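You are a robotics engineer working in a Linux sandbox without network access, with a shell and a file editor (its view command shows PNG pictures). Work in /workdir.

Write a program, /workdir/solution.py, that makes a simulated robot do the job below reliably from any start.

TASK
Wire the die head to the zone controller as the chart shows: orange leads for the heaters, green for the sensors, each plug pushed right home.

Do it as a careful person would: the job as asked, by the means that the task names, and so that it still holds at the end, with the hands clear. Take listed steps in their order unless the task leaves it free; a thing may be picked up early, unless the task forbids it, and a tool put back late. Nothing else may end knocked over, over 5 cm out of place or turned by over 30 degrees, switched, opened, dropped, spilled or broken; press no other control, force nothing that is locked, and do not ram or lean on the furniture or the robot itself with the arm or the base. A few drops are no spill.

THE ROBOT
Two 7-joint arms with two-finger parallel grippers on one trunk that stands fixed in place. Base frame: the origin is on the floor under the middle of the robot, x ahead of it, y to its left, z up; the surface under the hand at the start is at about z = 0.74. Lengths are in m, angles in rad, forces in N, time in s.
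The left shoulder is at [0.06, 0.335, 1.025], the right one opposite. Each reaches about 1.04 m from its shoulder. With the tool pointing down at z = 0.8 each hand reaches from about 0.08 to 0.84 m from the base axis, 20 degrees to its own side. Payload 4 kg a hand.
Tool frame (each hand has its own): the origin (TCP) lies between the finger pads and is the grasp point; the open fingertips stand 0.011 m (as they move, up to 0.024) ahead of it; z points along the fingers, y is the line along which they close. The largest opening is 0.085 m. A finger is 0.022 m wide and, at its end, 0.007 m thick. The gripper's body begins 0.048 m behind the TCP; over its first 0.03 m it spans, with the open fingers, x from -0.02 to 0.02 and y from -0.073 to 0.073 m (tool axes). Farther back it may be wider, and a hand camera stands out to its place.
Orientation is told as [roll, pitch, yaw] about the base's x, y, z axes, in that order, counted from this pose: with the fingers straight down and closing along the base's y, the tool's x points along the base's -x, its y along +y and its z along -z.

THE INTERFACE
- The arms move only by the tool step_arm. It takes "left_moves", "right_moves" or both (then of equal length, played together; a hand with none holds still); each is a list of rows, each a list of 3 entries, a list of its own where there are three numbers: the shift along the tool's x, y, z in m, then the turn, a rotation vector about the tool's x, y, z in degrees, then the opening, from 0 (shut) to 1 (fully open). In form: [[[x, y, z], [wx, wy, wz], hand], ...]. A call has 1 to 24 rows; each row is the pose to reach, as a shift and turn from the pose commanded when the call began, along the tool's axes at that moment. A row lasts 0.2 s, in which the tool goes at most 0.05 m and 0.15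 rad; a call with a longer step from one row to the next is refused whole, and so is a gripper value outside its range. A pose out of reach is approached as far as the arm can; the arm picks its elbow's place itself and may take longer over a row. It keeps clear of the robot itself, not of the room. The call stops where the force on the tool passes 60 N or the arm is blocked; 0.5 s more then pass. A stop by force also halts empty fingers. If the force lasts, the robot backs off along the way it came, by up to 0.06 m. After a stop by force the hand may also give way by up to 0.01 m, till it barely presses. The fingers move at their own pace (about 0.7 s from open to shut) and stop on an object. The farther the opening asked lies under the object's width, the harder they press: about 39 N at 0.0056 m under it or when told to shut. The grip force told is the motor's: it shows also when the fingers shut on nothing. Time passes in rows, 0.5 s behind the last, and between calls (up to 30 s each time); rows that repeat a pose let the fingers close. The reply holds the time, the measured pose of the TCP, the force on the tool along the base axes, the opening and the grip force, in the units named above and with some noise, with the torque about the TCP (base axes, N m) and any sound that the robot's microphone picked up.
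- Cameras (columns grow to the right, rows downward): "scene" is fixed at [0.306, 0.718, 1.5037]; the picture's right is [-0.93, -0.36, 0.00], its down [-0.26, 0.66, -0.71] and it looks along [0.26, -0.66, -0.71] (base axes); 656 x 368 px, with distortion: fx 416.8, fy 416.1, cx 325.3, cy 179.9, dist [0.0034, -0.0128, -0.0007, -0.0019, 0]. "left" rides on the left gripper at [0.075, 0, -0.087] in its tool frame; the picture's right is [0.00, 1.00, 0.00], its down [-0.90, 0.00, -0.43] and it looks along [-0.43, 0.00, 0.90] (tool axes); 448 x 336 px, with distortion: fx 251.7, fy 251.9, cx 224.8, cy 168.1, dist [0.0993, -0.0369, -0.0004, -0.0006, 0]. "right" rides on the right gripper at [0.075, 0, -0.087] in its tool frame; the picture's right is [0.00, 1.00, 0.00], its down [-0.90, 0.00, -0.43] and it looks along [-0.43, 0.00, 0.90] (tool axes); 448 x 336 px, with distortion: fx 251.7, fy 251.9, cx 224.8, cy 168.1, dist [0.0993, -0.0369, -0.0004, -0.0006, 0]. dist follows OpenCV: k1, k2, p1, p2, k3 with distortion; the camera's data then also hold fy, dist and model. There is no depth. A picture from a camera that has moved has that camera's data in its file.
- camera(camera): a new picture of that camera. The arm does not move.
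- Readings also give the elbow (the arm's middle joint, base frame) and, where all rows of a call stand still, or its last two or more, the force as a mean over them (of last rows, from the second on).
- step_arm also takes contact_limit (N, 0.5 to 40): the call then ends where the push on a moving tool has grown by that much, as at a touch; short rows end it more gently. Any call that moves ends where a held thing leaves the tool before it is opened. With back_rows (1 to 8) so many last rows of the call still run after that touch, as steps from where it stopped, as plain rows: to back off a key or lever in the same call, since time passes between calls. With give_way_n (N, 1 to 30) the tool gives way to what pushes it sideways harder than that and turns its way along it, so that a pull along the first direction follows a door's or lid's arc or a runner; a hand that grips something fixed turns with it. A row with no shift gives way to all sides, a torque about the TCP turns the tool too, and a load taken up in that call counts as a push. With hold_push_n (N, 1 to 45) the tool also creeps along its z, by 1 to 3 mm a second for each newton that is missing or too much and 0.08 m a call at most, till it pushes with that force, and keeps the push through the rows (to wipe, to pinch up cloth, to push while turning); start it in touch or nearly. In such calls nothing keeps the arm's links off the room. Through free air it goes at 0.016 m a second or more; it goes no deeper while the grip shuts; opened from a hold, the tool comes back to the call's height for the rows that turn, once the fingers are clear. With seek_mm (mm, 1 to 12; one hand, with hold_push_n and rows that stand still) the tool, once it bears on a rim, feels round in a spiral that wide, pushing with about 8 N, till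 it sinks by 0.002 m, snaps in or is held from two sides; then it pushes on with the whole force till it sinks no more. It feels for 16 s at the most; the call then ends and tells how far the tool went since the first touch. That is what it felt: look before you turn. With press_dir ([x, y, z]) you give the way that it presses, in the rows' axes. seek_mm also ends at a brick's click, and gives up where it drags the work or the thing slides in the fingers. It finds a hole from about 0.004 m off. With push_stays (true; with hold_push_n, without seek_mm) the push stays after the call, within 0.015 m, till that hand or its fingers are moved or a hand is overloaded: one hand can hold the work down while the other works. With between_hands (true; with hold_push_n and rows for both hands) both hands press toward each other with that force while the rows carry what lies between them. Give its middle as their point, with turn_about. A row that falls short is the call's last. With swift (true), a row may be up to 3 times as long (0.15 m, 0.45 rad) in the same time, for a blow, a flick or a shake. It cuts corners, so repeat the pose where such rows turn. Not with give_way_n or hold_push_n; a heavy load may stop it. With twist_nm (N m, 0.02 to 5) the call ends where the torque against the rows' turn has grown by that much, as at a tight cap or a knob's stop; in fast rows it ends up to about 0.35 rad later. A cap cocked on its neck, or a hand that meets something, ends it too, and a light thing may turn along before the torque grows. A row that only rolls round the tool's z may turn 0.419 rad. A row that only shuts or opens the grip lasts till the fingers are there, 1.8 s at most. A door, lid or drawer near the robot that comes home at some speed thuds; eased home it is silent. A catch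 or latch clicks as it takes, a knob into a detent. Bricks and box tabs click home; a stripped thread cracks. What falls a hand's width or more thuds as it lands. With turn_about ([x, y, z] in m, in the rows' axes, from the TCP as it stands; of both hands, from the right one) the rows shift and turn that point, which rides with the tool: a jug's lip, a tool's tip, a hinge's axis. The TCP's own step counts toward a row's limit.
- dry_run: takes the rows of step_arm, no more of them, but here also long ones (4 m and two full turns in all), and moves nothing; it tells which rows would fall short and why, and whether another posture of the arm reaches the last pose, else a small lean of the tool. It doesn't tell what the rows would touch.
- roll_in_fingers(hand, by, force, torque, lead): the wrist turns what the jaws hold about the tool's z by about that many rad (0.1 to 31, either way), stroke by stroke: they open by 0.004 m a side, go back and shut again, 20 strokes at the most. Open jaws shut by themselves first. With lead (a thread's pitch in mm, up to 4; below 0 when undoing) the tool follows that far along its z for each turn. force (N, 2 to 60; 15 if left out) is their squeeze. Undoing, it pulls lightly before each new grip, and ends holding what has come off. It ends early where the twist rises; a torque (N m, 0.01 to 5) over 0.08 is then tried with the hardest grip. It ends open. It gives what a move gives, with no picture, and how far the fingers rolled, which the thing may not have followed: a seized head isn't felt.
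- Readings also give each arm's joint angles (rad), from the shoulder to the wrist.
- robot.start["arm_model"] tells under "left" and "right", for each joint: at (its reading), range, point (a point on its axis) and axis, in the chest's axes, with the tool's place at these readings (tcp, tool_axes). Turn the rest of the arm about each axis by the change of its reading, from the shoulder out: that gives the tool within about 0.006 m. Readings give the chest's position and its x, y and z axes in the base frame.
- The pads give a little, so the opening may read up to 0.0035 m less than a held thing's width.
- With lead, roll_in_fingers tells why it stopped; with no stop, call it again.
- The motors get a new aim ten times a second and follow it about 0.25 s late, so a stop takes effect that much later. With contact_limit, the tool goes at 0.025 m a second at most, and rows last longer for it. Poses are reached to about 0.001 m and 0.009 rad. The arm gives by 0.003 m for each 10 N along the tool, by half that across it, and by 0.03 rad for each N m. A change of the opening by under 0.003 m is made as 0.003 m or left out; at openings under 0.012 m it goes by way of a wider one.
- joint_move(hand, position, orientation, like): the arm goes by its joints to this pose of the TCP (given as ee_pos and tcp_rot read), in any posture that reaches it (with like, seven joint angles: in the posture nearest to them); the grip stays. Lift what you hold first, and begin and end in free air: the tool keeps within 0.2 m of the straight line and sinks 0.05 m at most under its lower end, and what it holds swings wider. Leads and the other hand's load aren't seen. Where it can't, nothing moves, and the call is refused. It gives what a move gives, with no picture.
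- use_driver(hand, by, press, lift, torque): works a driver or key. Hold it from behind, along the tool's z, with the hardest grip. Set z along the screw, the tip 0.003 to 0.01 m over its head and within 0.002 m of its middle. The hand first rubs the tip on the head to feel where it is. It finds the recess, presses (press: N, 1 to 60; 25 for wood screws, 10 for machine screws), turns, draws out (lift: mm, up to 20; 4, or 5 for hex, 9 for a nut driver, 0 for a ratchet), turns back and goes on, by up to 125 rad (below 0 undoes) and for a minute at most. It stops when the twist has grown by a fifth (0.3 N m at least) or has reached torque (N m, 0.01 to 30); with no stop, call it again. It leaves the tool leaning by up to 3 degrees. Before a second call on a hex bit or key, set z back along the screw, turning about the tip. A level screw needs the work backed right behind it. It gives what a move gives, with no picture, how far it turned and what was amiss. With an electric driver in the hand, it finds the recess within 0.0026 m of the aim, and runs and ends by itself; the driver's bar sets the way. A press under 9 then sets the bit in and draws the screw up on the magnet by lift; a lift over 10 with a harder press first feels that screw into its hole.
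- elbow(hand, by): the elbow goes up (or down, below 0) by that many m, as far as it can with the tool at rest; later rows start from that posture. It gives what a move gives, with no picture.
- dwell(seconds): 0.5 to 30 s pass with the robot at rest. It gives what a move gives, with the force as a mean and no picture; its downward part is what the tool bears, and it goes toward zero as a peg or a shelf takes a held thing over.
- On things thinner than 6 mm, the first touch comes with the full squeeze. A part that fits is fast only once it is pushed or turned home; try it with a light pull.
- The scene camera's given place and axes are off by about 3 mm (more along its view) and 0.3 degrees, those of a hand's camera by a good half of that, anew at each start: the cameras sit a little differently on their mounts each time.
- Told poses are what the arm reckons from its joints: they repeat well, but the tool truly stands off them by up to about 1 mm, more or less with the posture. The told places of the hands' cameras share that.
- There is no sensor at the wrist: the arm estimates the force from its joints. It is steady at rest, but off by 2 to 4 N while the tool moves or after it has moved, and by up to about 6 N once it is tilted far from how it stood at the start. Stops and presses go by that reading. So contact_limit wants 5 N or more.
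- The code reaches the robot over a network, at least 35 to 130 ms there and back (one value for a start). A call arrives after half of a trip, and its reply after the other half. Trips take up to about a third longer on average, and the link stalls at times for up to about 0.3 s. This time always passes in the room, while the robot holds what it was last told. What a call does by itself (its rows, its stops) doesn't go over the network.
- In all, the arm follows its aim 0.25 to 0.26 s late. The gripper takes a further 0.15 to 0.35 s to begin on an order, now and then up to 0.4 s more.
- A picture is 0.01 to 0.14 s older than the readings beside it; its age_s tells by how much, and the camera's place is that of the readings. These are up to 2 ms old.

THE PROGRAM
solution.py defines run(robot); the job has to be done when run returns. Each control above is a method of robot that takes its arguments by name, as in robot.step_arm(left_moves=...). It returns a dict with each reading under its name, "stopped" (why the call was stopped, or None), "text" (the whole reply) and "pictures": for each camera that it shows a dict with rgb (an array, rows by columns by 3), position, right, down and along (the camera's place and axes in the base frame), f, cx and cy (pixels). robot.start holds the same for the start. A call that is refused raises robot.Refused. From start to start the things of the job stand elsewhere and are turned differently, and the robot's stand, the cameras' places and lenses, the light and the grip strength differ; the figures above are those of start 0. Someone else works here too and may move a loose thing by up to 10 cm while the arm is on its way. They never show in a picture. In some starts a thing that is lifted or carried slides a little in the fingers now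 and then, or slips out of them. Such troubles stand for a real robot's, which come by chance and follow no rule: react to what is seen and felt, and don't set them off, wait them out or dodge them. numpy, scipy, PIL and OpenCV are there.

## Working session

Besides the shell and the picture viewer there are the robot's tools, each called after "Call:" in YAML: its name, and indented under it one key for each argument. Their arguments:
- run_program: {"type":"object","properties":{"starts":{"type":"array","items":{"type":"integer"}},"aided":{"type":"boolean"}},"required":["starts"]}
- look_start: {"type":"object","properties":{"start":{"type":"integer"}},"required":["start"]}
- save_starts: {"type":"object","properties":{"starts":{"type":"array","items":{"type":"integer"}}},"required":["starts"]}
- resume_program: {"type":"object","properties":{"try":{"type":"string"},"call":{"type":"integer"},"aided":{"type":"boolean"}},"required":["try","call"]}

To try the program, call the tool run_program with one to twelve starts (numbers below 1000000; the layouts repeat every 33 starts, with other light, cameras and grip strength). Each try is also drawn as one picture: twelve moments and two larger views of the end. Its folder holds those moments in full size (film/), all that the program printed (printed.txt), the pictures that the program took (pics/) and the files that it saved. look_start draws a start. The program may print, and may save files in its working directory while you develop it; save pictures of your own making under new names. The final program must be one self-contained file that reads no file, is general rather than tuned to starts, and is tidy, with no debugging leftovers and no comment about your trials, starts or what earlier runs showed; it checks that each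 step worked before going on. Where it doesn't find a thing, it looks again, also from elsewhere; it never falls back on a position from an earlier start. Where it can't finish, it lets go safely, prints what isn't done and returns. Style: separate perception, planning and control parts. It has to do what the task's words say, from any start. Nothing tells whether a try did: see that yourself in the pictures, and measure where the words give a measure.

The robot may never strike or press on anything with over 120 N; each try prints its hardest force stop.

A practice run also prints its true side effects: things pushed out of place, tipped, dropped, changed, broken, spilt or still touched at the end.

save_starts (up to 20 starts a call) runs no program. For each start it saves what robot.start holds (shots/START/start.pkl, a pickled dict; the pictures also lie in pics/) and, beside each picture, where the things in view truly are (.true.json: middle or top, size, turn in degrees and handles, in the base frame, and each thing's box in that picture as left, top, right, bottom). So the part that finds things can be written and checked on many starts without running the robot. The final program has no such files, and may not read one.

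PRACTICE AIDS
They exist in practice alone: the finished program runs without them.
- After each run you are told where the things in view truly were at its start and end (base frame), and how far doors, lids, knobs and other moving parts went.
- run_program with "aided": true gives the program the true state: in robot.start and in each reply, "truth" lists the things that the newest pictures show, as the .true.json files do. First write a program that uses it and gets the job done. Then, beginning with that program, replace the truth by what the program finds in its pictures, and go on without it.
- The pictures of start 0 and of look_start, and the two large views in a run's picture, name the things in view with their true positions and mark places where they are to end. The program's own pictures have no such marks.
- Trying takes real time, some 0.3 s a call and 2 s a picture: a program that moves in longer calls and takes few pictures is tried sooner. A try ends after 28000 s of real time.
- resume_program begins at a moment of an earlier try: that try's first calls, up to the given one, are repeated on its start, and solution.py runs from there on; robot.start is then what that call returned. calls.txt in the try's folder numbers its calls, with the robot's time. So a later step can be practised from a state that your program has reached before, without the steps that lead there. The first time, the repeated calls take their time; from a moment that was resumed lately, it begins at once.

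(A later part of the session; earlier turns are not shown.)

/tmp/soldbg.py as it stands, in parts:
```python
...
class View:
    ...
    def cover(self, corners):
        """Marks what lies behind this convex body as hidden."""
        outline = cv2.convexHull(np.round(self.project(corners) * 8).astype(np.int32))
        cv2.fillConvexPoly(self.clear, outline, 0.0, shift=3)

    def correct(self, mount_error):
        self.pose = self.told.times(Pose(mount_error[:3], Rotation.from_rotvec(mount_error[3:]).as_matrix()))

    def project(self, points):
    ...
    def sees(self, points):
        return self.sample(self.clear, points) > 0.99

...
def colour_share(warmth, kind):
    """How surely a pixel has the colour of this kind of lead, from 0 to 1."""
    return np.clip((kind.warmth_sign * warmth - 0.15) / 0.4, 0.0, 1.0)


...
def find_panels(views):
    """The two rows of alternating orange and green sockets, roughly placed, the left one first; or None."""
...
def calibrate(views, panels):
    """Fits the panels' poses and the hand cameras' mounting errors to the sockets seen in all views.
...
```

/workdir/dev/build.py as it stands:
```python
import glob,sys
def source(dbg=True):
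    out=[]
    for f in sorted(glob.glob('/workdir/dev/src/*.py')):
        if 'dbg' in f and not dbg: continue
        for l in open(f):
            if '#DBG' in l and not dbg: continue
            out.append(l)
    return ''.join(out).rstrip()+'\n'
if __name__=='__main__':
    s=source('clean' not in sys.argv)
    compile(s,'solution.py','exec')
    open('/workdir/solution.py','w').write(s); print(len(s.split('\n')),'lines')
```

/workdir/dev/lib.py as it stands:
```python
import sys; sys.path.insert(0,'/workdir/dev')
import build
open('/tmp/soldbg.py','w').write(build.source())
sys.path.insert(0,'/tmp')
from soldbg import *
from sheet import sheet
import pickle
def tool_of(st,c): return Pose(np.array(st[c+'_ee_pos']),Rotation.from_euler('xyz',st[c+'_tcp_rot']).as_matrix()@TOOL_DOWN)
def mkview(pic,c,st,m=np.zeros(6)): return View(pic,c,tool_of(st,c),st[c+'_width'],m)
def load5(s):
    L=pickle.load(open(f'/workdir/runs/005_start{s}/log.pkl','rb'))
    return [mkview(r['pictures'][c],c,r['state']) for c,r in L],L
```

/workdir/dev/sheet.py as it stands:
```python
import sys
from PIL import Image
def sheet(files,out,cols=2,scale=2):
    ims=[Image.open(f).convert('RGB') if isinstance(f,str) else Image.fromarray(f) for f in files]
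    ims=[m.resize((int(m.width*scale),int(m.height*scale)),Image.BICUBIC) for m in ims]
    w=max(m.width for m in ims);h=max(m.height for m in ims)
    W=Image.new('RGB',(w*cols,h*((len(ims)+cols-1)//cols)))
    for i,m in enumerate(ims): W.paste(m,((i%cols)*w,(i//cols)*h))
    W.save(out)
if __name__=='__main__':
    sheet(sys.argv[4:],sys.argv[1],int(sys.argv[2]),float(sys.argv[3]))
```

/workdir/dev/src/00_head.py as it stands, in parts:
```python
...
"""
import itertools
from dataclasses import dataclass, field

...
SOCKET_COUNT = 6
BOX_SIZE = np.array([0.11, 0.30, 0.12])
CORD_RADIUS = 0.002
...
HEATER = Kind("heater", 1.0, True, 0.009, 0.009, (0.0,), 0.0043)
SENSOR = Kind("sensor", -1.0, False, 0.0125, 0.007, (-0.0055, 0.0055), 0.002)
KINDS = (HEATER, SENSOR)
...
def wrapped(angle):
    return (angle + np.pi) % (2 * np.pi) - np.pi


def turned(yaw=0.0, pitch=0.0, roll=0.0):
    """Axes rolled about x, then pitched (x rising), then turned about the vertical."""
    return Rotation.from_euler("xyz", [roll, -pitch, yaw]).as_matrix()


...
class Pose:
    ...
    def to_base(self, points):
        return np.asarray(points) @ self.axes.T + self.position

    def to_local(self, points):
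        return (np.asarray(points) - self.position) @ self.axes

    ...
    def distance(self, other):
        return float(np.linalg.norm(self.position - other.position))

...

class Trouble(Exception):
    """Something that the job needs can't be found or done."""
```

View /workdir/v/a.png

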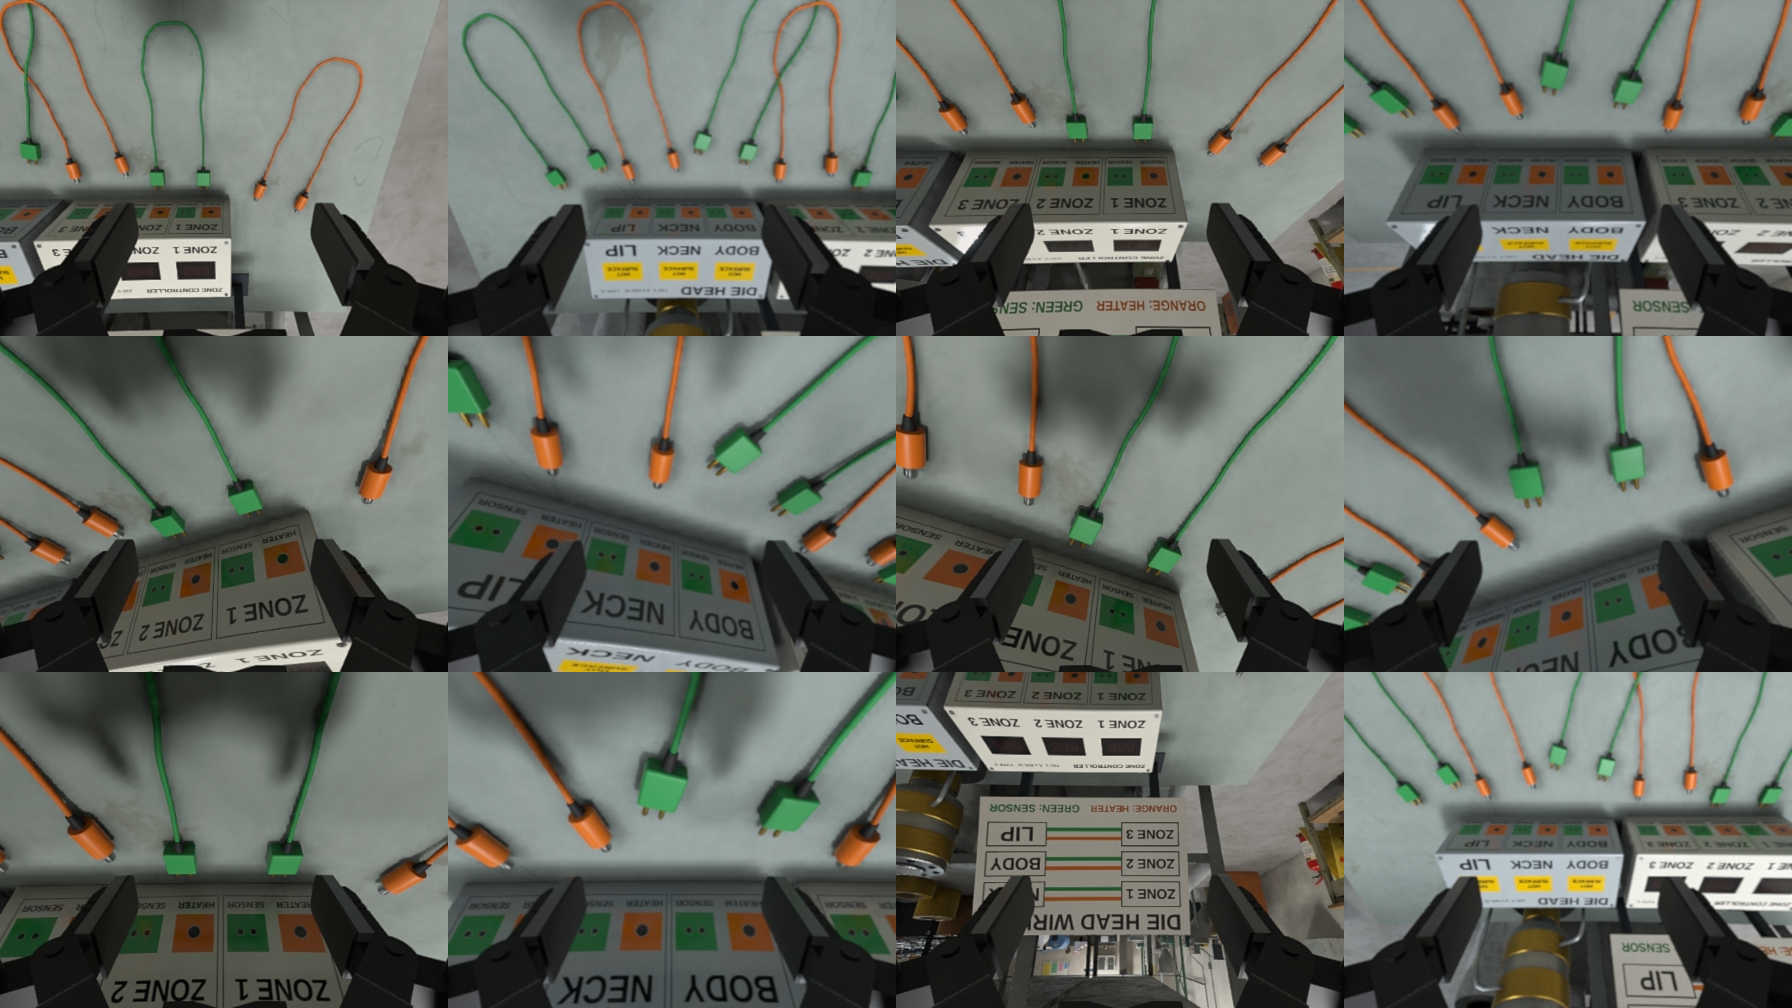

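```bash
cd /workdir; python3 - <<'E'
import sys; sys.path.insert(0,'dev')
from lib import *
L=pickle.load(open('runs/003_start0/log.pkl','rb'))
ims=[]
for c,r in L:
    print(c, r.keys(), r['pictures'][c].keys())
    ims.append(r['pictures'][c]['rgb'])
print(L[0][1]['truth'][:3])
sheet(ims,'v/a.png',3,1.4)
E
cat runs/003_start0/calls.txt | head -40
```

```text
left dict_keys(['stopped', 'text', 'taken', 'truth', 'pictures']) dict_keys(['position', 'right', 'down', 'along', 'f', 'cx', 'cy', 'fy', 'dist', 'model', 'age_s', 'rgb'])
left dict_keys(['stopped', 'text', 'taken', 'truth', 'pictures']) dict_keys(['position', 'right', 'down', 'along', 'f', 'cx', 'cy', 'fy', 'dist', 'model', 'age_s', 'rgb'])
left dict_keys(['stopped', 'text', 'taken', 'truth', 'pictures']) dict_keys(['position', 'right', 'down', 'along', 'f', 'cx', 'cy', 'fy', 'dist', 'model', 'age_s', 'rgb'])
left dict_keys(['stopped', 'text', 'taken', 'truth', 'pictures']) dict_keys(['position', 'right', 'down', 'along', 'f', 'cx', 'cy', 'fy', 'dist', 'model', 'age_s', 'rgb'])
left dict_keys(['stopped', 'text', 'taken', 'truth', 'pictures']) dict_keys(['position', 'right', 'down', 'along', 'f', 'cx', 'cy', 'fy', 'dist', 'model', 'age_s', 'rgb'])
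left dict_keys(['stopped', 'text', 'taken', 'truth', 'pictures']) dict_keys(['position', 'right', 'down', 'along', 'f', 'cx', 'cy', 'fy', 'dist', 'model', 'age_s', 'rgb'])
left dict_keys(['stopped', 'text', 'taken', 'truth', 'pictures']) dict_keys(['position', 'right', 'down', 'along', 'f', 'cx', 'cy', 'fy', 'dist', 'model', 'age_s', 'rgb'])
left dict_keys(['stopped', 'text', 'taken', 'truth', 'pictures']) dict_keys(['position', 'right', 'down', 'along', 'f', 'cx', 'cy', 'fy', 'dist', 'model', 'age_s', 'rgb'])
left dict_keys(['stopped', 'text', 'taken', 'truth', 'pictures']) dict_keys(['position', 'right', 'down', 'along', 'f', 'cx', 'cy', 'fy', 'dist', 'model', 'age_s', 'rgb'])
scene dict_keys(['stopped', 'text', 'taken', 'truth', 'pictures']) dict_keys(['position', 'right', 'down', 'along', 'f', 'cx', 'cy', 'fy', 'dist', 'model', 'age_s', 'rgb'])
left dict_keys(['stopped', 'text', 'taken', 'truth', 'pictures']) dict_keys(['position', 'right', 'down', 'along', 'f', 'cx', 'cy', 'fy', 'dist', 'model', 'age_s', 'rgb'])
left dict_keys(['stopped', 'text', 'taken', 'truth', 'pictures']) dict_keys(['position', 'right', 'down', 'along', 'f', 'cx', 'cy', 'fy', 'dist', 'model', 'age_s', 'rgb'])
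left dict_keys(['stopped', 'text', 'taken', 'truth', 'pictures']) dict_keys(['position', 'right', 'down', 'along', 'f', 'cx', 'cy', 'fy', 'dist', 'model', 'age_s', 'rgb'])
left dict_keys(['stopped', 'text', 'taken', 'truth', 'pictures']) dict_keys(['position', 'right', 'down', 'along', 'f', 'cx', 'cy', 'fy', 'dist', 'model', 'age_s', 'rgb'])
left dict_keys(['stopped', 'text', 'taken', 'truth', 'pictures']) dict_keys(['position', 'right', 'down', 'along', 'f', 'cx', 'cy', 'fy', 'dist', 'model', 'age_s', 'rgb'])
left dict_keys(['stopped', 'text', 'taken', 'truth', 'pictures']) dict_keys(['position', 'right', 'down', 'along', 'f', 'cx', 'cy', 'fy', 'dist', 'model', 'age_s', 'rgb'])
left dict_keys(['stopped', 'text', 'taken', 'truth', 'pictures']) dict_keys(['position', 'right', 'down', 'along', 'f', 'cx', 'cy', 'fy', 'dist', 'model', 'age_s', 'rgb'])
left dict_keys(['stopped', 'text', 'taken', 'truth', 'pictures']) dict_keys(['position', 'right', 'down', 'along', 'f', 'cx', 'cy', 'fy', 'dist', 'model', 'age_s', 'rgb'])
left dict_keys(['stopped', 'text', 'taken', 'truth', 'pictures']) dict_keys(['position', 'right', 'down', 'along', 'f', 'cx', 'cy', 'fy', 'dist', 'model', 'age_s', 'rgb'])
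scene dict_keys(['stopped', 'text', 'taken', 'truth', 'pictures']) dict_keys(['position', 'right', 'down', 'along', 'f', 'cx', 'cy', 'fy', 'dist', 'model', 'age_s', 'rgb'])
[{'name': 'orange heater lead', 'centre': [0.517, 0.403, 0.743], 'corners': [[0.648, 0.407, 0.749], [0.436, 0.461, 0.742], [0.42, 0.403, 0.742], [0.622, 0.324, 0.749]], 'top_z': 0.749}, {'name': 'orange heater plug', 'centre': [0.67, 0.4, 0.749], 'size': [0.018, 0.018, 0.05], 'yaw': -108.0, 'tilt': 90, 'foot_top_z': [0.739, 0.759]}, {'name': 'orange heater plug', 'centre': [0.644, 0.317, 0.749], 'size': [0.018, 0.018, 0.05], 'yaw': -108.0, 'tilt': 90, 'foot_top_z': [0.74, 0.758]}]
1 2.5 s step_arm
2 2.6 s camera
3 3.8 s step_arm
4 3.9 s camera
5 5.3 s step_arm
6 5.4 s camera
7 6.4 s step_arm
8 6.5 s camera
9 7.5 s step_arm
10 7.7 s camera
11 8.6 s step_arm
12 8.7 s camera
13 9.5 s step_arm
14 10.3 s step_arm
15 11.1 s step_arm
16 12.1 s step_arm
17 12.9 s step_arm
18 13.7 s step_arm
19 14.6 s step_arm
20 15.4 s step_arm
21 16.2 s step_arm
22 17.0 s step_arm
23 17.8 s step_arm
24 18.6 s step_arm
25 19.5 s step_arm
26 20.3 s step_arm
27 20.4 s camera
28 22.5 s step_arm
29 22.6 s camera
30 23.7 s step_arm
31 23.8 s camera
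32 25.0 s step_arm
33 25.1 s camera
34 27.2 s step_arm
35 27.3 s camera
36 28.5 s step_arm
37 28.7 s camera
38 30.0 s step_arm
39 30.1 s camera
40 31.1 s step_arm
```

View /workdir/v/a.png

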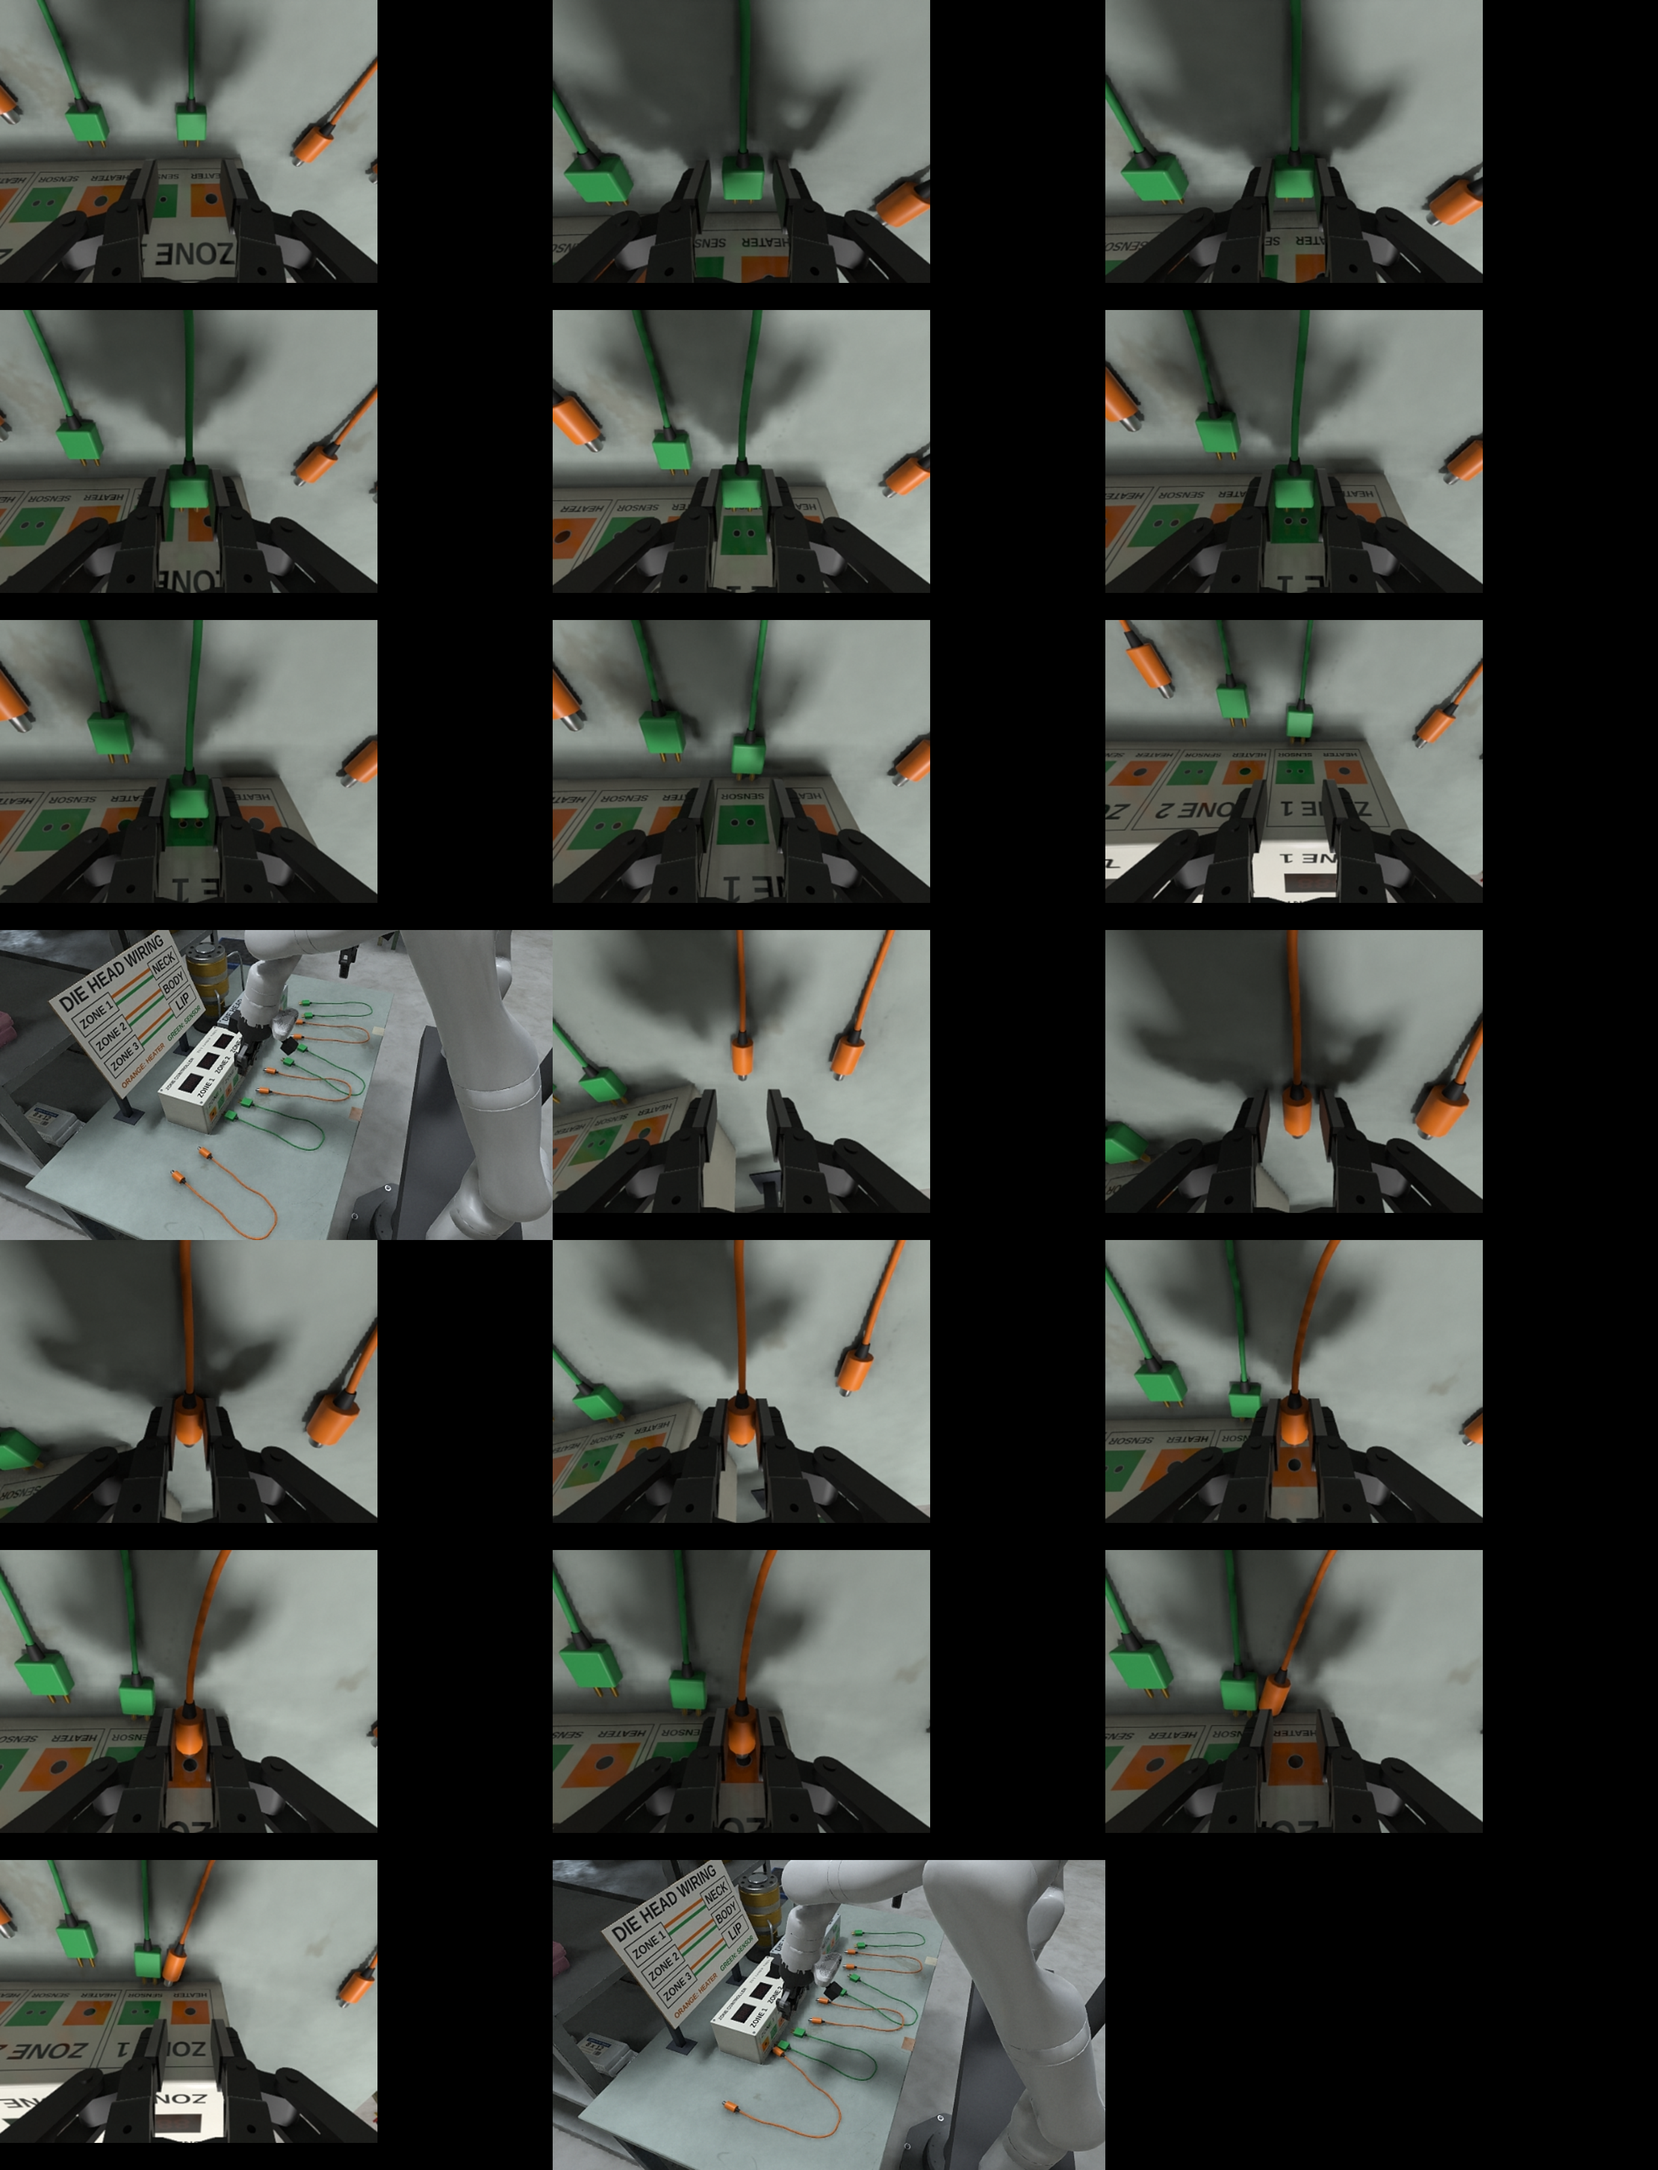

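```bash
cd /workdir; cat > dev/src/30_plugs.py <<'E'
# ----------------------------------------------------------------------------------------------------------------------
# Perception: plugs
# ----------------------------------------------------------------------------------------------------------------------

@dataclass(eq=False)
class Sighting:
    """A plug as seen in a picture. `misfit` is near 0 where the picture shows just its outline."""
    kind: Kind
    pose: Pose
    misfit: float
    pixel_size: float


class PlugPatch:
    """The part of a view round one plug, for comparing with the plug's outline at trial poses."""

    def __init__(self, view, kind, place):
        self.view, self.kind = view, kind
        self.pixel_size = view.pose.to_local(place)[2] / view.focal[0]
        reach = int(0.046 / self.pixel_size)
        self.stride = max(1, reach // 36)
        ticks = np.arange(-reach, reach + 1, self.stride)
        pixels = np.round(view.project(place)).astype(int) + np.stack(np.meshgrid(ticks, ticks), -1).reshape(-1, 2)
        pixels = pixels[np.all((pixels >= 0) & (pixels < view.grey.shape[::-1]), axis=1)]
        self.pixels = pixels[view.clear[pixels[:, 1], pixels[:, 0]] > 0.5]
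        at = self.pixels[:, 1], self.pixels[:, 0]
        self.colour = colour_share(view.warmth[at], kind)
        self.bright = np.clip(view.grey[at] / (np.percentile(view.grey[at], 70) + 1.0) * 2.5 - 1.0, 0.0, 1.0)

    def inside(self, points):
        """How many pixel widths each pixel lies inside the outline of this convex body."""
        corners = cv2.convexHull(self.view.project(points).astype(np.float32))[:, 0]
        edges = np.roll(corners, -1, axis=0) - corners
        inward = edges[:, ::-1] * (-1, 1) / (np.linalg.norm(edges, axis=1, keepdims=True) + 1e-9)
        return (self.pixels @ inward.T - np.sum(corners * inward, axis=1)).min(axis=1)

    def compare(self, pose):
        """Each pixel's difference from a plug at this pose, and the share of the body that is in view."""
        body, boot, cord = (self.inside(pose.to_base(part)) for part in plug_parts(self.kind))
        on_body, on_boot, on_cord = (np.clip(0.5 + depth / 2.0, 0.0, 1.0) for depth in (body, boot, cord))
        if pose.to_local(self.view.pose.position)[0] > -self.kind.half_length:
            on_boot = on_boot * (1 - on_body)
        expected = np.maximum(on_body * (1 - on_boot), on_cord * (1 - on_boot))
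        near = np.clip(2.0 + np.maximum(body, boot) * self.pixel_size / 0.003, 0.0, 1.0)
        weight = np.maximum(near, 0.8 * on_cord)
        area = cv2.contourArea(cv2.convexHull(self.view.project(pose.to_base(plug_parts(self.kind)[0]))
                                              .astype(np.float32))) / self.stride ** 2
        differences = np.r_[weight * (self.colour - expected), on_boot * self.bright] / np.sqrt(area)
        return differences, on_body.sum() / area

    def misfit(self, pose):
        differences, in_view = self.compare(pose)
        return differences @ differences + max(0.0, 0.9 - in_view)

    def fit(self, pose_of, spreads, stiffness=0.01):
        """The sighting at the best fitting pose_of(changes), where the changes are of about the given spreads."""
        def misses(changes):
            return np.r_[self.compare(pose_of(changes * spreads))[0], stiffness * changes]

        def slopes(changes):
            return np.transpose([(misses(changes + step) - misses(changes - step)) / 0.1
                                 for step in 0.05 * np.eye(len(spreads))])

        changes = least_squares(misses, np.zeros(len(spreads)), slopes, xtol=1e-3, ftol=1e-3, max_nfev=15).x
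        pose = pose_of(changes * spreads)
        return Sighting(self.kind, pose, self.misfit(pose), self.pixel_size)


def lying_pose(kind, place, yaw, table_z, on_edge=False):
    height = kind.half_width if on_edge else kind.half_height
    return Pose(np.r_[place[:2], table_z + height], turned(yaw, roll=np.pi / 2 * on_edge))


def fit_lying_plug(view, kind, place, table_z):
    """The best fitting plug that lies on the table near this place, whichever way it points."""
    patch = PlugPatch(view, kind, place)
    guesses = [(lying_pose(kind, place, yaw, table_z, on_edge), on_edge)
               for on_edge in ([False] if kind.is_round else [False, True]) for yaw in np.radians(range(0, 360, 15))]
    misfits = [patch.misfit(guess) for guess, _ in guesses]
    sightings = []
    for index in np.argsort(misfits)[:4]:
        guess, on_edge = guesses[index]
        sightings.append(patch.fit(lambda change: lying_pose(kind, guess.position[:2] + change[:2],
                                                             guess.yaw + change[2], table_z, on_edge),
                                   np.array([0.004, 0.004, 0.25])))
    return min(sightings, key=lambda sighting: sighting.misfit)


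def colour_blobs(view, kind, height):
    """Places at this height where the view shows a patch of a lead's colour that is thicker than a cord."""
    mask = (colour_share(view.warmth, kind) * view.clear > 0.5).astype(np.uint8)
    thickness = cv2.GaussianBlur(cv2.distanceTransform(mask, cv2.DIST_L2, 5), (0, 0), 1.5)
    rows, columns = np.nonzero((thickness > 1.5) & (thickness == ndimage.maximum_filter(thickness, 5)))
    if not len(rows):
        return []
    rays = view.rays(np.c_[columns, rows].astype(float))
    depths = (height - view.pose.position[2]) / np.minimum(rays[:, 2], -1e-3)
    radii = thickness[rows, columns] * depths / view.focal[0]
    places = []
    for index in np.argsort(-radii):
        place = view.pose.position + depths[index] * rays[index]
        if (0.0045 < radii[index] < 0.02 and depths[index] < 0.8
                and all(np.linalg.norm(place - other) > 0.014 for other in places)):
            places.append(place)
    return places


def find_lying_plugs(views, table_z, wanted=lambda kind, place: True):
    """The plugs that lie on the table in these views, each from the view that shows it best."""
    sightings = [fit_lying_plug(view, kind, place, table_z) for view in views for kind in KINDS
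                 for place in colour_blobs(view, kind, table_z + kind.half_height) if wanted(kind, place)]
    found = []
    for sighting in sorted(sightings, key=lambda sighting: sighting.misfit + 40 * sighting.pixel_size):
        if sighting.misfit < 0.45 and all(other.kind is not sighting.kind or other.pose.distance(sighting.pose) > 0.016
                                          for other in found):
            found.append(sighting)
    return found


E
python3 - <<'E'
import re
s=open('/workdir/dev/src/00_head.py').read()
s=s.replace('''class Trouble(Exception):''','''@functools.cache
def plug_parts(kind):
    """The corners of a plug's body, of its boot and of the first bit of its cord, in the plug's frame."""
    angles = np.linspace(0, 2 * np.pi, 12, endpoint=False)

    def ring(x, radius):
        return np.c_[np.full(len(angles), x), radius * np.cos(angles), radius * np.sin(angles)]

    back, boot_end = -kind.half_length, -kind.half_length - kind.boot_length
    if kind.is_round:
        body = np.r_[ring(back, kind.half_width), ring(-back, kind.half_width)]
    else:
        body = np.array(list(itertools.product((-1, 1), repeat=3))) * (-back, kind.half_width, kind.half_height)
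    return (body, np.r_[ring(back, 0.005), ring(boot_end, 0.0035)],
            np.r_[ring(boot_end, CORD_RADIUS), ring(boot_end - 0.014, CORD_RADIUS)])


class Trouble(Exception):''')
s=s.replace('import itertools\n','import functools\nimport itertools\n').replace('BOX_SIZE = np.array([0.11, 0.30, 0.12])','BOX_SIZE = np.array([0.125, 0.30, 0.12])')
open('/workdir/dev/src/00_head.py','w').write(s)
E
cat >> dev/lib.py <<'E'
def tplugs(truth):
    out=[]
    for t in truth:
        if t['name'].endswith('plug'):
            k=HEATER if 'orange' in t['name'] else SENSOR
            out.append((k,np.array(t['centre']),np.radians(t['yaw']+90),t))
    return out
E
cat > /tmp/t1.py <<'E'
import sys,time; sys.path.insert(0,'/workdir/dev')
from lib import *
for s in [0,1,4,6,10,13,14,18]:
    V,L=load5(s)
    P=find_panels(V[2:4]); m=calibrate(V[2:10],P)
    for i in (0,1,4,7):
        v=V[i]; v.correct(m[v.hand])
        for p in P: v.cover(p.corners())
        t0=time.time()
        S=[fit_lying_plug(v,k,pl,0.74) for k in KINDS for pl in colour_blobs(v,k,0.74+k.half_height)]
        T=tplugs(L[i][1]['truth']); o=[]
        for g in S:
            k,c,yaw,t=min([t for t in T if t[0] is g.kind],key=lambda t:np.linalg.norm(t[1]-g.pose.position))
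            d=(g.pose.position-c)@turned(yaw)*1000
            o.append('%s(%.0f,%.0f,%.0f|%.2f%s)'%(g.kind.name[0],d[0],d[1],np.degrees(wrapped(g.pose.yaw-yaw)),g.misfit,'E' if abs(g.pose.axes[2,2])<.5 else ''))
        print(s,i,'%.1fs'%(time.time()-t0),sum(bool(v.sees(t[1])) for t in T),' '.join(o))
E
python3 /tmp/t1.py
```

```text
[0 #0] calib 37 0.2204 0.5702 [ 0.6641  0.1116  0.0004  0.6629 -0.2088 -0.0039  0.7887] [[0.6, 0.3, -1.6, -0.4, 3.4, 0.4], [1.1, 0.2, -0.2, -0.2, 0.7, 0.8]]
0 0 2.0s 7 h(-1,4,178|0.12) h(-1,4,-0|0.13) h(-2,0,179|0.13) h(-2,1,178|0.13) h(-257,21,-85|0.72) h(-239,-19,142|0.75) s(-3,3,-2|0.06) s(-3,3,179|0.03) s(-2,2,-179|0.04)
0 1 2.9s 7 h(-1,1,-176|0.16) h(-1,0,178|0.16) h(-2,1,-179|0.16) h(-2,2,-180|0.15) h(378,24,-160|0.21) h(365,7,56|0.31) h(-256,-23,-98|0.66) h(363,-13,-76|0.27) h(-259,23,-89|0.68) s(-2,2,-179|0.05) s(142,-236,39|0.06) s(86,-171,39|0.06) s(-3,-0,-0|0.05) s(-4,-0,1|0.05)
0 4 3.0s 5 h(-3,0,2|0.13) h(-2,6,-2|0.10) h(-2,5,-1|0.10) s(-3,3,-1|0.08) s(-3,2,-1|0.07)
0 7 3.7s 4 h(-2,1,0|0.13) h(-2,3,-2|0.11) s(86,-169,40|0.07) s(-3,1,-0|0.05) s(-4,1,0|0.05)
[0 #0] calib 37 0.1907 0.5062 [ 0.6647  0.207  -0.0081  0.6638 -0.1129 -0.0006  0.7897] [[-0.8, 0.6, -1.8, -0.6, 6.0, -1.2], [-1.3, -0.8, -0.0, -0.1, 1.5, 0.3]]
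1 0 2.7s 8 h(2,-3,32|0.40) h(-2,0,-5|0.18) h(1,-1,-178|0.17) h(-1,0,-3|0.15) h(-118,2,54|0.47) h(-179,11,169|0.54) h(-141,3,149|0.51) s(-3,-0,-1|0.05) s(-2,0,-1|0.05) s(-2,-1,-0|0.06) s(-2,-1,-1|0.06)
1 1 2.8s 6 h(-1,-2,-178|0.12) h(0,-2,-180|0.15) h(-0,-3,177|0.21) h(0,-4,2|0.20) h(198,-302,-135|0.22) h(343,147,-175|0.23) h(214,-277,-151|0.28) h(-114,-5,-160|0.46) h(-178,-0,168|0.53) s(-3,11,-0|0.52) s(-3,-3,0|0.05) s(198,-372,21|0.07) s(232,-452,24|0.56)
1 4 4.4s 4 h(-3,-1,-2|0.15) h(-8,-8,107|0.42) s(-2,-2,0|0.05) s(-2,-2,0|0.06) s(-2,-3,-1|0.07)
1 7 3.3s 2 h(-0,-3,-0|0.11) h(-0,-2,1|0.13) h(-125,-2,1|0.54) s(198,-371,-155|0.03) s(234,-452,112|0.55)
[0 #0] calib 32 0.1789 0.5337 [ 0.6143  0.2613 -0.0015  0.6143 -0.0584  0.001   0.7908] [[-1.2, -2.2, -0.8, -2.9, 1.3, -4.2], [-0.6, 0.1, -3.2, -0.6, -1.6, -3.4]]
4 0 3.4s 10 h(0,1,-3|0.14) h(-1,3,3|0.18) h(0,2,-2|0.14) h(-0,2,-174|0.16) h(1,1,-179|0.15) h(1,1,-180|0.14) h(359,56,-103|0.19) h(311,141,-102|0.17) h(410,-14,-143|0.21) h(329,108,-160|0.21) h(293,171,-93|0.48) h(377,34,-140|0.26) h(-40,-4,-5|0.65) h(396,2,-138|0.17) s(-0,1,-1|0.05) s(-0,1,-0|0.05) s(-1,2,1|0.08) s(-1,1,-0|0.06)
4 1 2.0s 5 h(-1,2,2|0.14) h(-1,2,2|0.16) h(-1,2,2|0.18) h(374,-161,-111|0.26) h(381,-191,-149|0.29) s(-1,2,2|0.05) s(-1,2,1|0.05) s(161,-251,-125|0.05) s(112,-324,-35|0.07)
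4 4 6.0s 4 h(-0,1,-2|0.11) h(-0,1,-0|0.11) s(-1,1,1|0.04) s(-1,1,-0|0.05) s(3,-2,102|0.61)
4 7 1.0s 1 s(-1,2,1|0.04)
[0 #0] calib 37 0.1521 0.6399 [ 0.5653  0.1112 -0.0008  0.5653 -0.209  -0.      0.7903] [[0.0, -0.7, -0.5, -3.0, 3.4, -0.6], [0.6, 0.7, 1.8, -1.8, -1.5, -0.4]]
6 0 3.7s 8 h(1,2,-2|0.12) h(2,3,-177|0.13) h(2,3,-179|0.11) h(2,3,-179|0.12) h(385,-37,146|0.23) h(351,22,151|0.26) h(351,-7,14|0.33) h(362,-31,-123|0.28) h(383,-66,3|0.30) h(398,-101,-178|0.22) h(369,21,160|0.24) s(-0,1,104|0.26) s(0,2,0|0.06) s(-0,2,-1|0.04) s(-1,3,0|0.05)
6 1 3.1s 7 h(582,-124,-174|0.47) h(341,-128,151|0.27) h(335,-137,-147|0.25) h(-1,2,3|0.17) h(487,-61,-142|0.21) h(-0,1,2|0.16) h(0,1,0|0.15) h(-1,1,-1|0.17) h(348,-122,-145|0.25) s(-2,2,-2|0.26) s(-1,2,0|0.04) s(-1,2,-0|0.04) s(124,-430,-9|0.06)
6 4 2.9s 2 h(-0,2,2|0.07) h(1,2,-180|0.15) h(0,1,3|0.66) s(1,4,66|0.45E) s(759,-150,145|0.38)
6 7 2.3s 1 h(5,7,-96|0.54) h(0,0,4|0.43) h(4,-7,73|0.66)
[0 #0] calib 34 0.3721 1.1974 [ 0.7141  0.11    0.0016  0.7139 -0.2102 -0.0014  0.7933] [[-0.5, 1.8, -2.1, -3.2, -2.4, 0.8], [1.4, 1.2, -3.0, -2.7, -0.3, 3.0]]
10 0 2.3s 7 h(-238,-3,14|0.48) h(-160,200,-120|0.36) h(2,-3,180|0.14) h(3,-3,-177|0.12) h(3,-2,179|0.10) h(3,-2,178|0.11) s(3,-3,179|0.04) s(4,-2,-1|0.07) s(2,-2,-177|0.05) s(4,3,179|0.75E)
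10 1 3.0s 8 h(-240,-10,-13|0.42) h(2,1,-178|0.14) h(2,1,-179|0.14) h(4,-1,-176|0.13) h(3,-1,-179|0.12) h(383,-9,13|0.27) h(370,-43,-51|0.35) h(371,18,-28|0.22) s(1,4,-1|0.47) s(78,-274,47|0.06) s(3,3,178|0.05) s(12,-218,48|0.06) s(-0,1,-0|0.05) s(0,1,0|0.05)
10 4 4.2s 7 h(3,-5,175|0.16) h(0,0,0|0.44) h(3,-1,180|0.17) h(2,-3,-175|0.21) s(4,-3,-177|0.08) s(8,-0,147|0.19) s(3,-1,180|0.10)
10 7 2.9s 4 h(2,0,0|0.14) h(1,-4,1|0.12) s(3,1,-99|0.10) s(2,-0,-0|0.07)
[0 #0] calib 38 0.1237 0.3746 [ 0.6656  0.211   0.0041  0.6666 -0.1095  0.0003  0.7912] [[0.2, 0.4, -0.8, -1.6, -0.0, -1.1], [0.9, 0.1, 1.4, 0.3, 4.3, -3.5]]
13 0 1.9s 8 h(2,-0,-3|0.15) h(1,-0,-2|0.16) h(1,0,-0|0.15) h(3,1,-180|0.09) s(1,0,-1|0.06) s(1,1,1|0.07) s(-1,0,-1|0.06) s(-1,0,-0|0.07)
13 1 3.0s 6 h(4,3,-158|0.30) h(370,2,163|0.24) h(4,2,-176|0.12) h(3,1,180|0.13) h(3,1,-179|0.13) h(369,55,-121|0.24) h(364,38,69|0.27) h(-36,7,-169|0.61) h(-55,5,-3|0.67) h(-117,-0,2|0.67) h(-250,-28,68|0.71) s(-1,4,1|0.05) s(-1,2,2|0.05) s(204,-182,-62|0.05) s(248,-260,122|0.02)
13 4 5.3s 6 h(2,0,-1|0.15) h(1,0,0|0.14) s(2,-1,4|0.22) s(0,0,0|0.05) s(0,0,-1|0.06) s(2,0,170|0.15) s(2,5,152|0.38E)
13 7 3.5s 4 h(3,0,-1|0.12) h(3,0,179|0.14) s(0,4,-1|0.41) s(1,2,1|0.04) s(205,-184,133|0.23)
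[0 #0] calib 36 0.2605 0.8546 [ 0.7152  0.1616 -0.0086  0.713  -0.1592 -0.0076  0.7921] [[-2.2, 0.2, 1.8, 0.9, -2.8, 4.2], [-0.2, 0.1, 1.0, -0.8, -1.6, 0.9]]
14 0 2.2s 7 h(-224,-37,4|0.47) h(-290,156,-10|0.30) h(2,0,-178|0.13) h(2,1,-176|0.15) h(5,1,180|0.11) h(0,-0,-0|0.62) s(-2,-1,-2|0.06) s(-1,-0,-2|0.06) s(-0,1,-1|0.06) s(-0,0,-0|0.06)
14 1 2.8s 7 h(-222,-55,-11|0.33) h(2,2,-176|0.19) h(2,1,-175|0.17) h(3,-1,177|0.17) h(2,0,-178|0.12) h(374,13,154|0.22) h(374,-11,-143|0.31) s(0,4,5|0.15) s(-1,2,2|0.07) s(-88,-174,150|0.08) s(-44,-104,-32|0.05) s(-1,1,1|0.06) s(-253,47,-84|0.69E)
14 4 3.7s 7 h(-10,-4,28|0.48) h(5,2,-180|0.15) h(2,1,177|0.14) s(-1,-3,89|0.39) s(-1,-0,-1|0.05) s(1,1,178|0.12) s(1,1,-0|0.07)
14 7 4.3s 4 h(3,-2,179|0.14) h(2,0,179|0.12) s(-89,-175,-34|0.06) s(-1,2,1|0.06) s(-44,-104,-33|0.05) s(-1,1,0|0.05)
[0 #0] calib 38 1.4283 9.2927 [ 0.7136  0.2105 -0.0014  0.7131 -0.1093 -0.0028  0.7896] [[0.4, -0.7, -3.4, -2.0, -4.7, 2.9], [2.7, 0.0, 3.3, -2.1, -2.2, 1.3]]
18 0 2.4s 9 h(-292,20,9|0.49) h(-348,18,-104|0.49) h(-1,-1,179|0.13) h(1,-1,-178|0.11) h(0,-1,177|0.11) h(-7,-2,14|0.30) h(-0,-3,-177|0.09) h(-67,-4,-3|0.67) s(-2,-2,-1|0.06) s(-3,-1,-0|0.06) s(-2,-1,1|0.06) s(-2,-1,0|0.06)
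18 1 2.0s 6 h(-2,-0,-173|0.14) h(-1,-1,-178|0.12) h(-1,0,-177|0.13) h(-1,-0,178|0.14) h(414,23,165|0.25) h(384,-110,-120|0.29) h(-40,6,6|0.69) s(-3,-0,1|0.06) s(-3,-1,1|0.06) s(47,-272,-29|0.08) s(94,-199,149|0.05)
18 4 3.9s 6 h(1,0,175|0.14) h(9,-8,104|0.57) h(1,1,-180|0.18) s(-3,-0,-1|0.07) s(-2,-0,0|0.07) s(-3,-0,-0|0.07) s(-2,0,0|0.17)
18 7 3.7s 3 h(-3,0,-2|0.11) h(-2,1,179|0.11) s(-3,-0,1|0.05) s(93,-198,153|0.13) s(-4,-5,-178|0.71E)
```

```bash
cd /workdir; cat >> dev/lib.py <<'E'
def draw_plug(im,v,g,z,off=(0,0)):
    for part,col in zip(plug_parts(g.kind),[(255,255,0),(0,255,255),(255,0,255)]):
        h=cv2.convexHull((((v.project(g.pose.to_base(part))-off+0.5)*z-0.5)*8).astype(np.int32))
        cv2.polylines(im,[h],True,col,1,cv2.LINE_AA,3)
def crop_plug(v,g,z=None,size=220,chan=None):
    c=v.project(g.pose.position); r=int(0.04/g.pixel_size); z=size/(2*r)
    off=np.round(c).astype(int)-r
    src=v.rgb if chan is None else np.dstack([chan*255]*3)
    src=cv2.copyMakeBorder(src.astype(np.float32),400,400,400,400,cv2.BORDER_CONSTANT)
    im=np.clip(cv2.resize(src[off[1]+400:off[1]+400+2*r,off[0]+400:off[0]+400+2*r],(size,size),interpolation=cv2.INTER_LINEAR),0,255).astype(np.uint8)
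    draw_plug(im,v,g,z,off)
    cv2.putText(im,'%.2f %.0f'%(g.misfit,np.degrees(wrapped(g.pose.yaw))),(3,14),0,0.5,(255,60,60),1)
    return im
E
cat > /tmp/t2.py <<'E'
import sys,time; sys.path.insert(0,'/workdir/dev')
from lib import *
ims=[]
for s,i in [(0,0),(10,0),(10,7),(18,7)]:
    V,L=load5(s)
    P=find_panels(V[2:4]); m=calibrate(V[2:10],P)
    v=V[i]; v.correct(m[v.hand])
    for p in P: v.cover(p.corners())
    S=[fit_lying_plug(v,k,pl,0.74) for k in KINDS for pl in colour_blobs(v,k,0.74+k.half_height)]
    S=[g for g in S if g.misfit<0.25]
    print([round(t['yaw']) for *_,t in tplugs(L[i][1]['truth'])])
    for g in (S[0],S[1],S[-1]): ims+= [crop_plug(v,g),crop_plug(v,g,chan=colour_share(v.warmth,g.kind))]
sheet(ims,'v/a.png',6,1)
E
python3 /tmp/t2.py
```

```text
[0 #0] calib 37 0.2204 0.5702 [ 0.6641  0.1116  0.0004  0.6629 -0.2088 -0.0039  0.7887] [[0.6, 0.3, -1.6, -0.4, 3.4, 0.4], [1.1, 0.2, -0.2, -0.2, 0.7, 0.8]]
[-108, -108, -91, -91, -79, -86, -101, -107, -75, -75]
[0 #0] calib 34 0.3721 1.1974 [ 0.7141  0.11    0.0016  0.7139 -0.2102 -0.0014  0.7933] [[-0.5, 1.8, -2.1, -3.2, -2.4, 0.8], [1.4, 1.2, -3.0, -2.7, -0.3, 3.0]]
[-59, -65, -83, -84, -90, -90, -120, -120, -76, -70]
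[0 #0] calib 34 0.3721 1.1974 [ 0.7141  0.11    0.0016  0.7139 -0.2102 -0.0014  0.7933] [[-0.5, 1.8, -2.1, -3.2, -2.4, 0.8], [1.4, 1.2, -3.0, -2.7, -0.3, 3.0]]
[-59, -65, -83, -84, -90, -90, -120, -120, -76, -76]
[0 #0] calib 38 1.4283 9.2927 [ 0.7136  0.2105 -0.0014  0.7131 -0.1093 -0.0028  0.7896] [[0.4, -0.7, -3.4, -2.0, -4.7, 2.9], [2.7, 0.0, 3.3, -2.1, -2.2, 1.3]]
[-94, -94, -115, -115, -97, -97, -97, -97, -92, -99]
```

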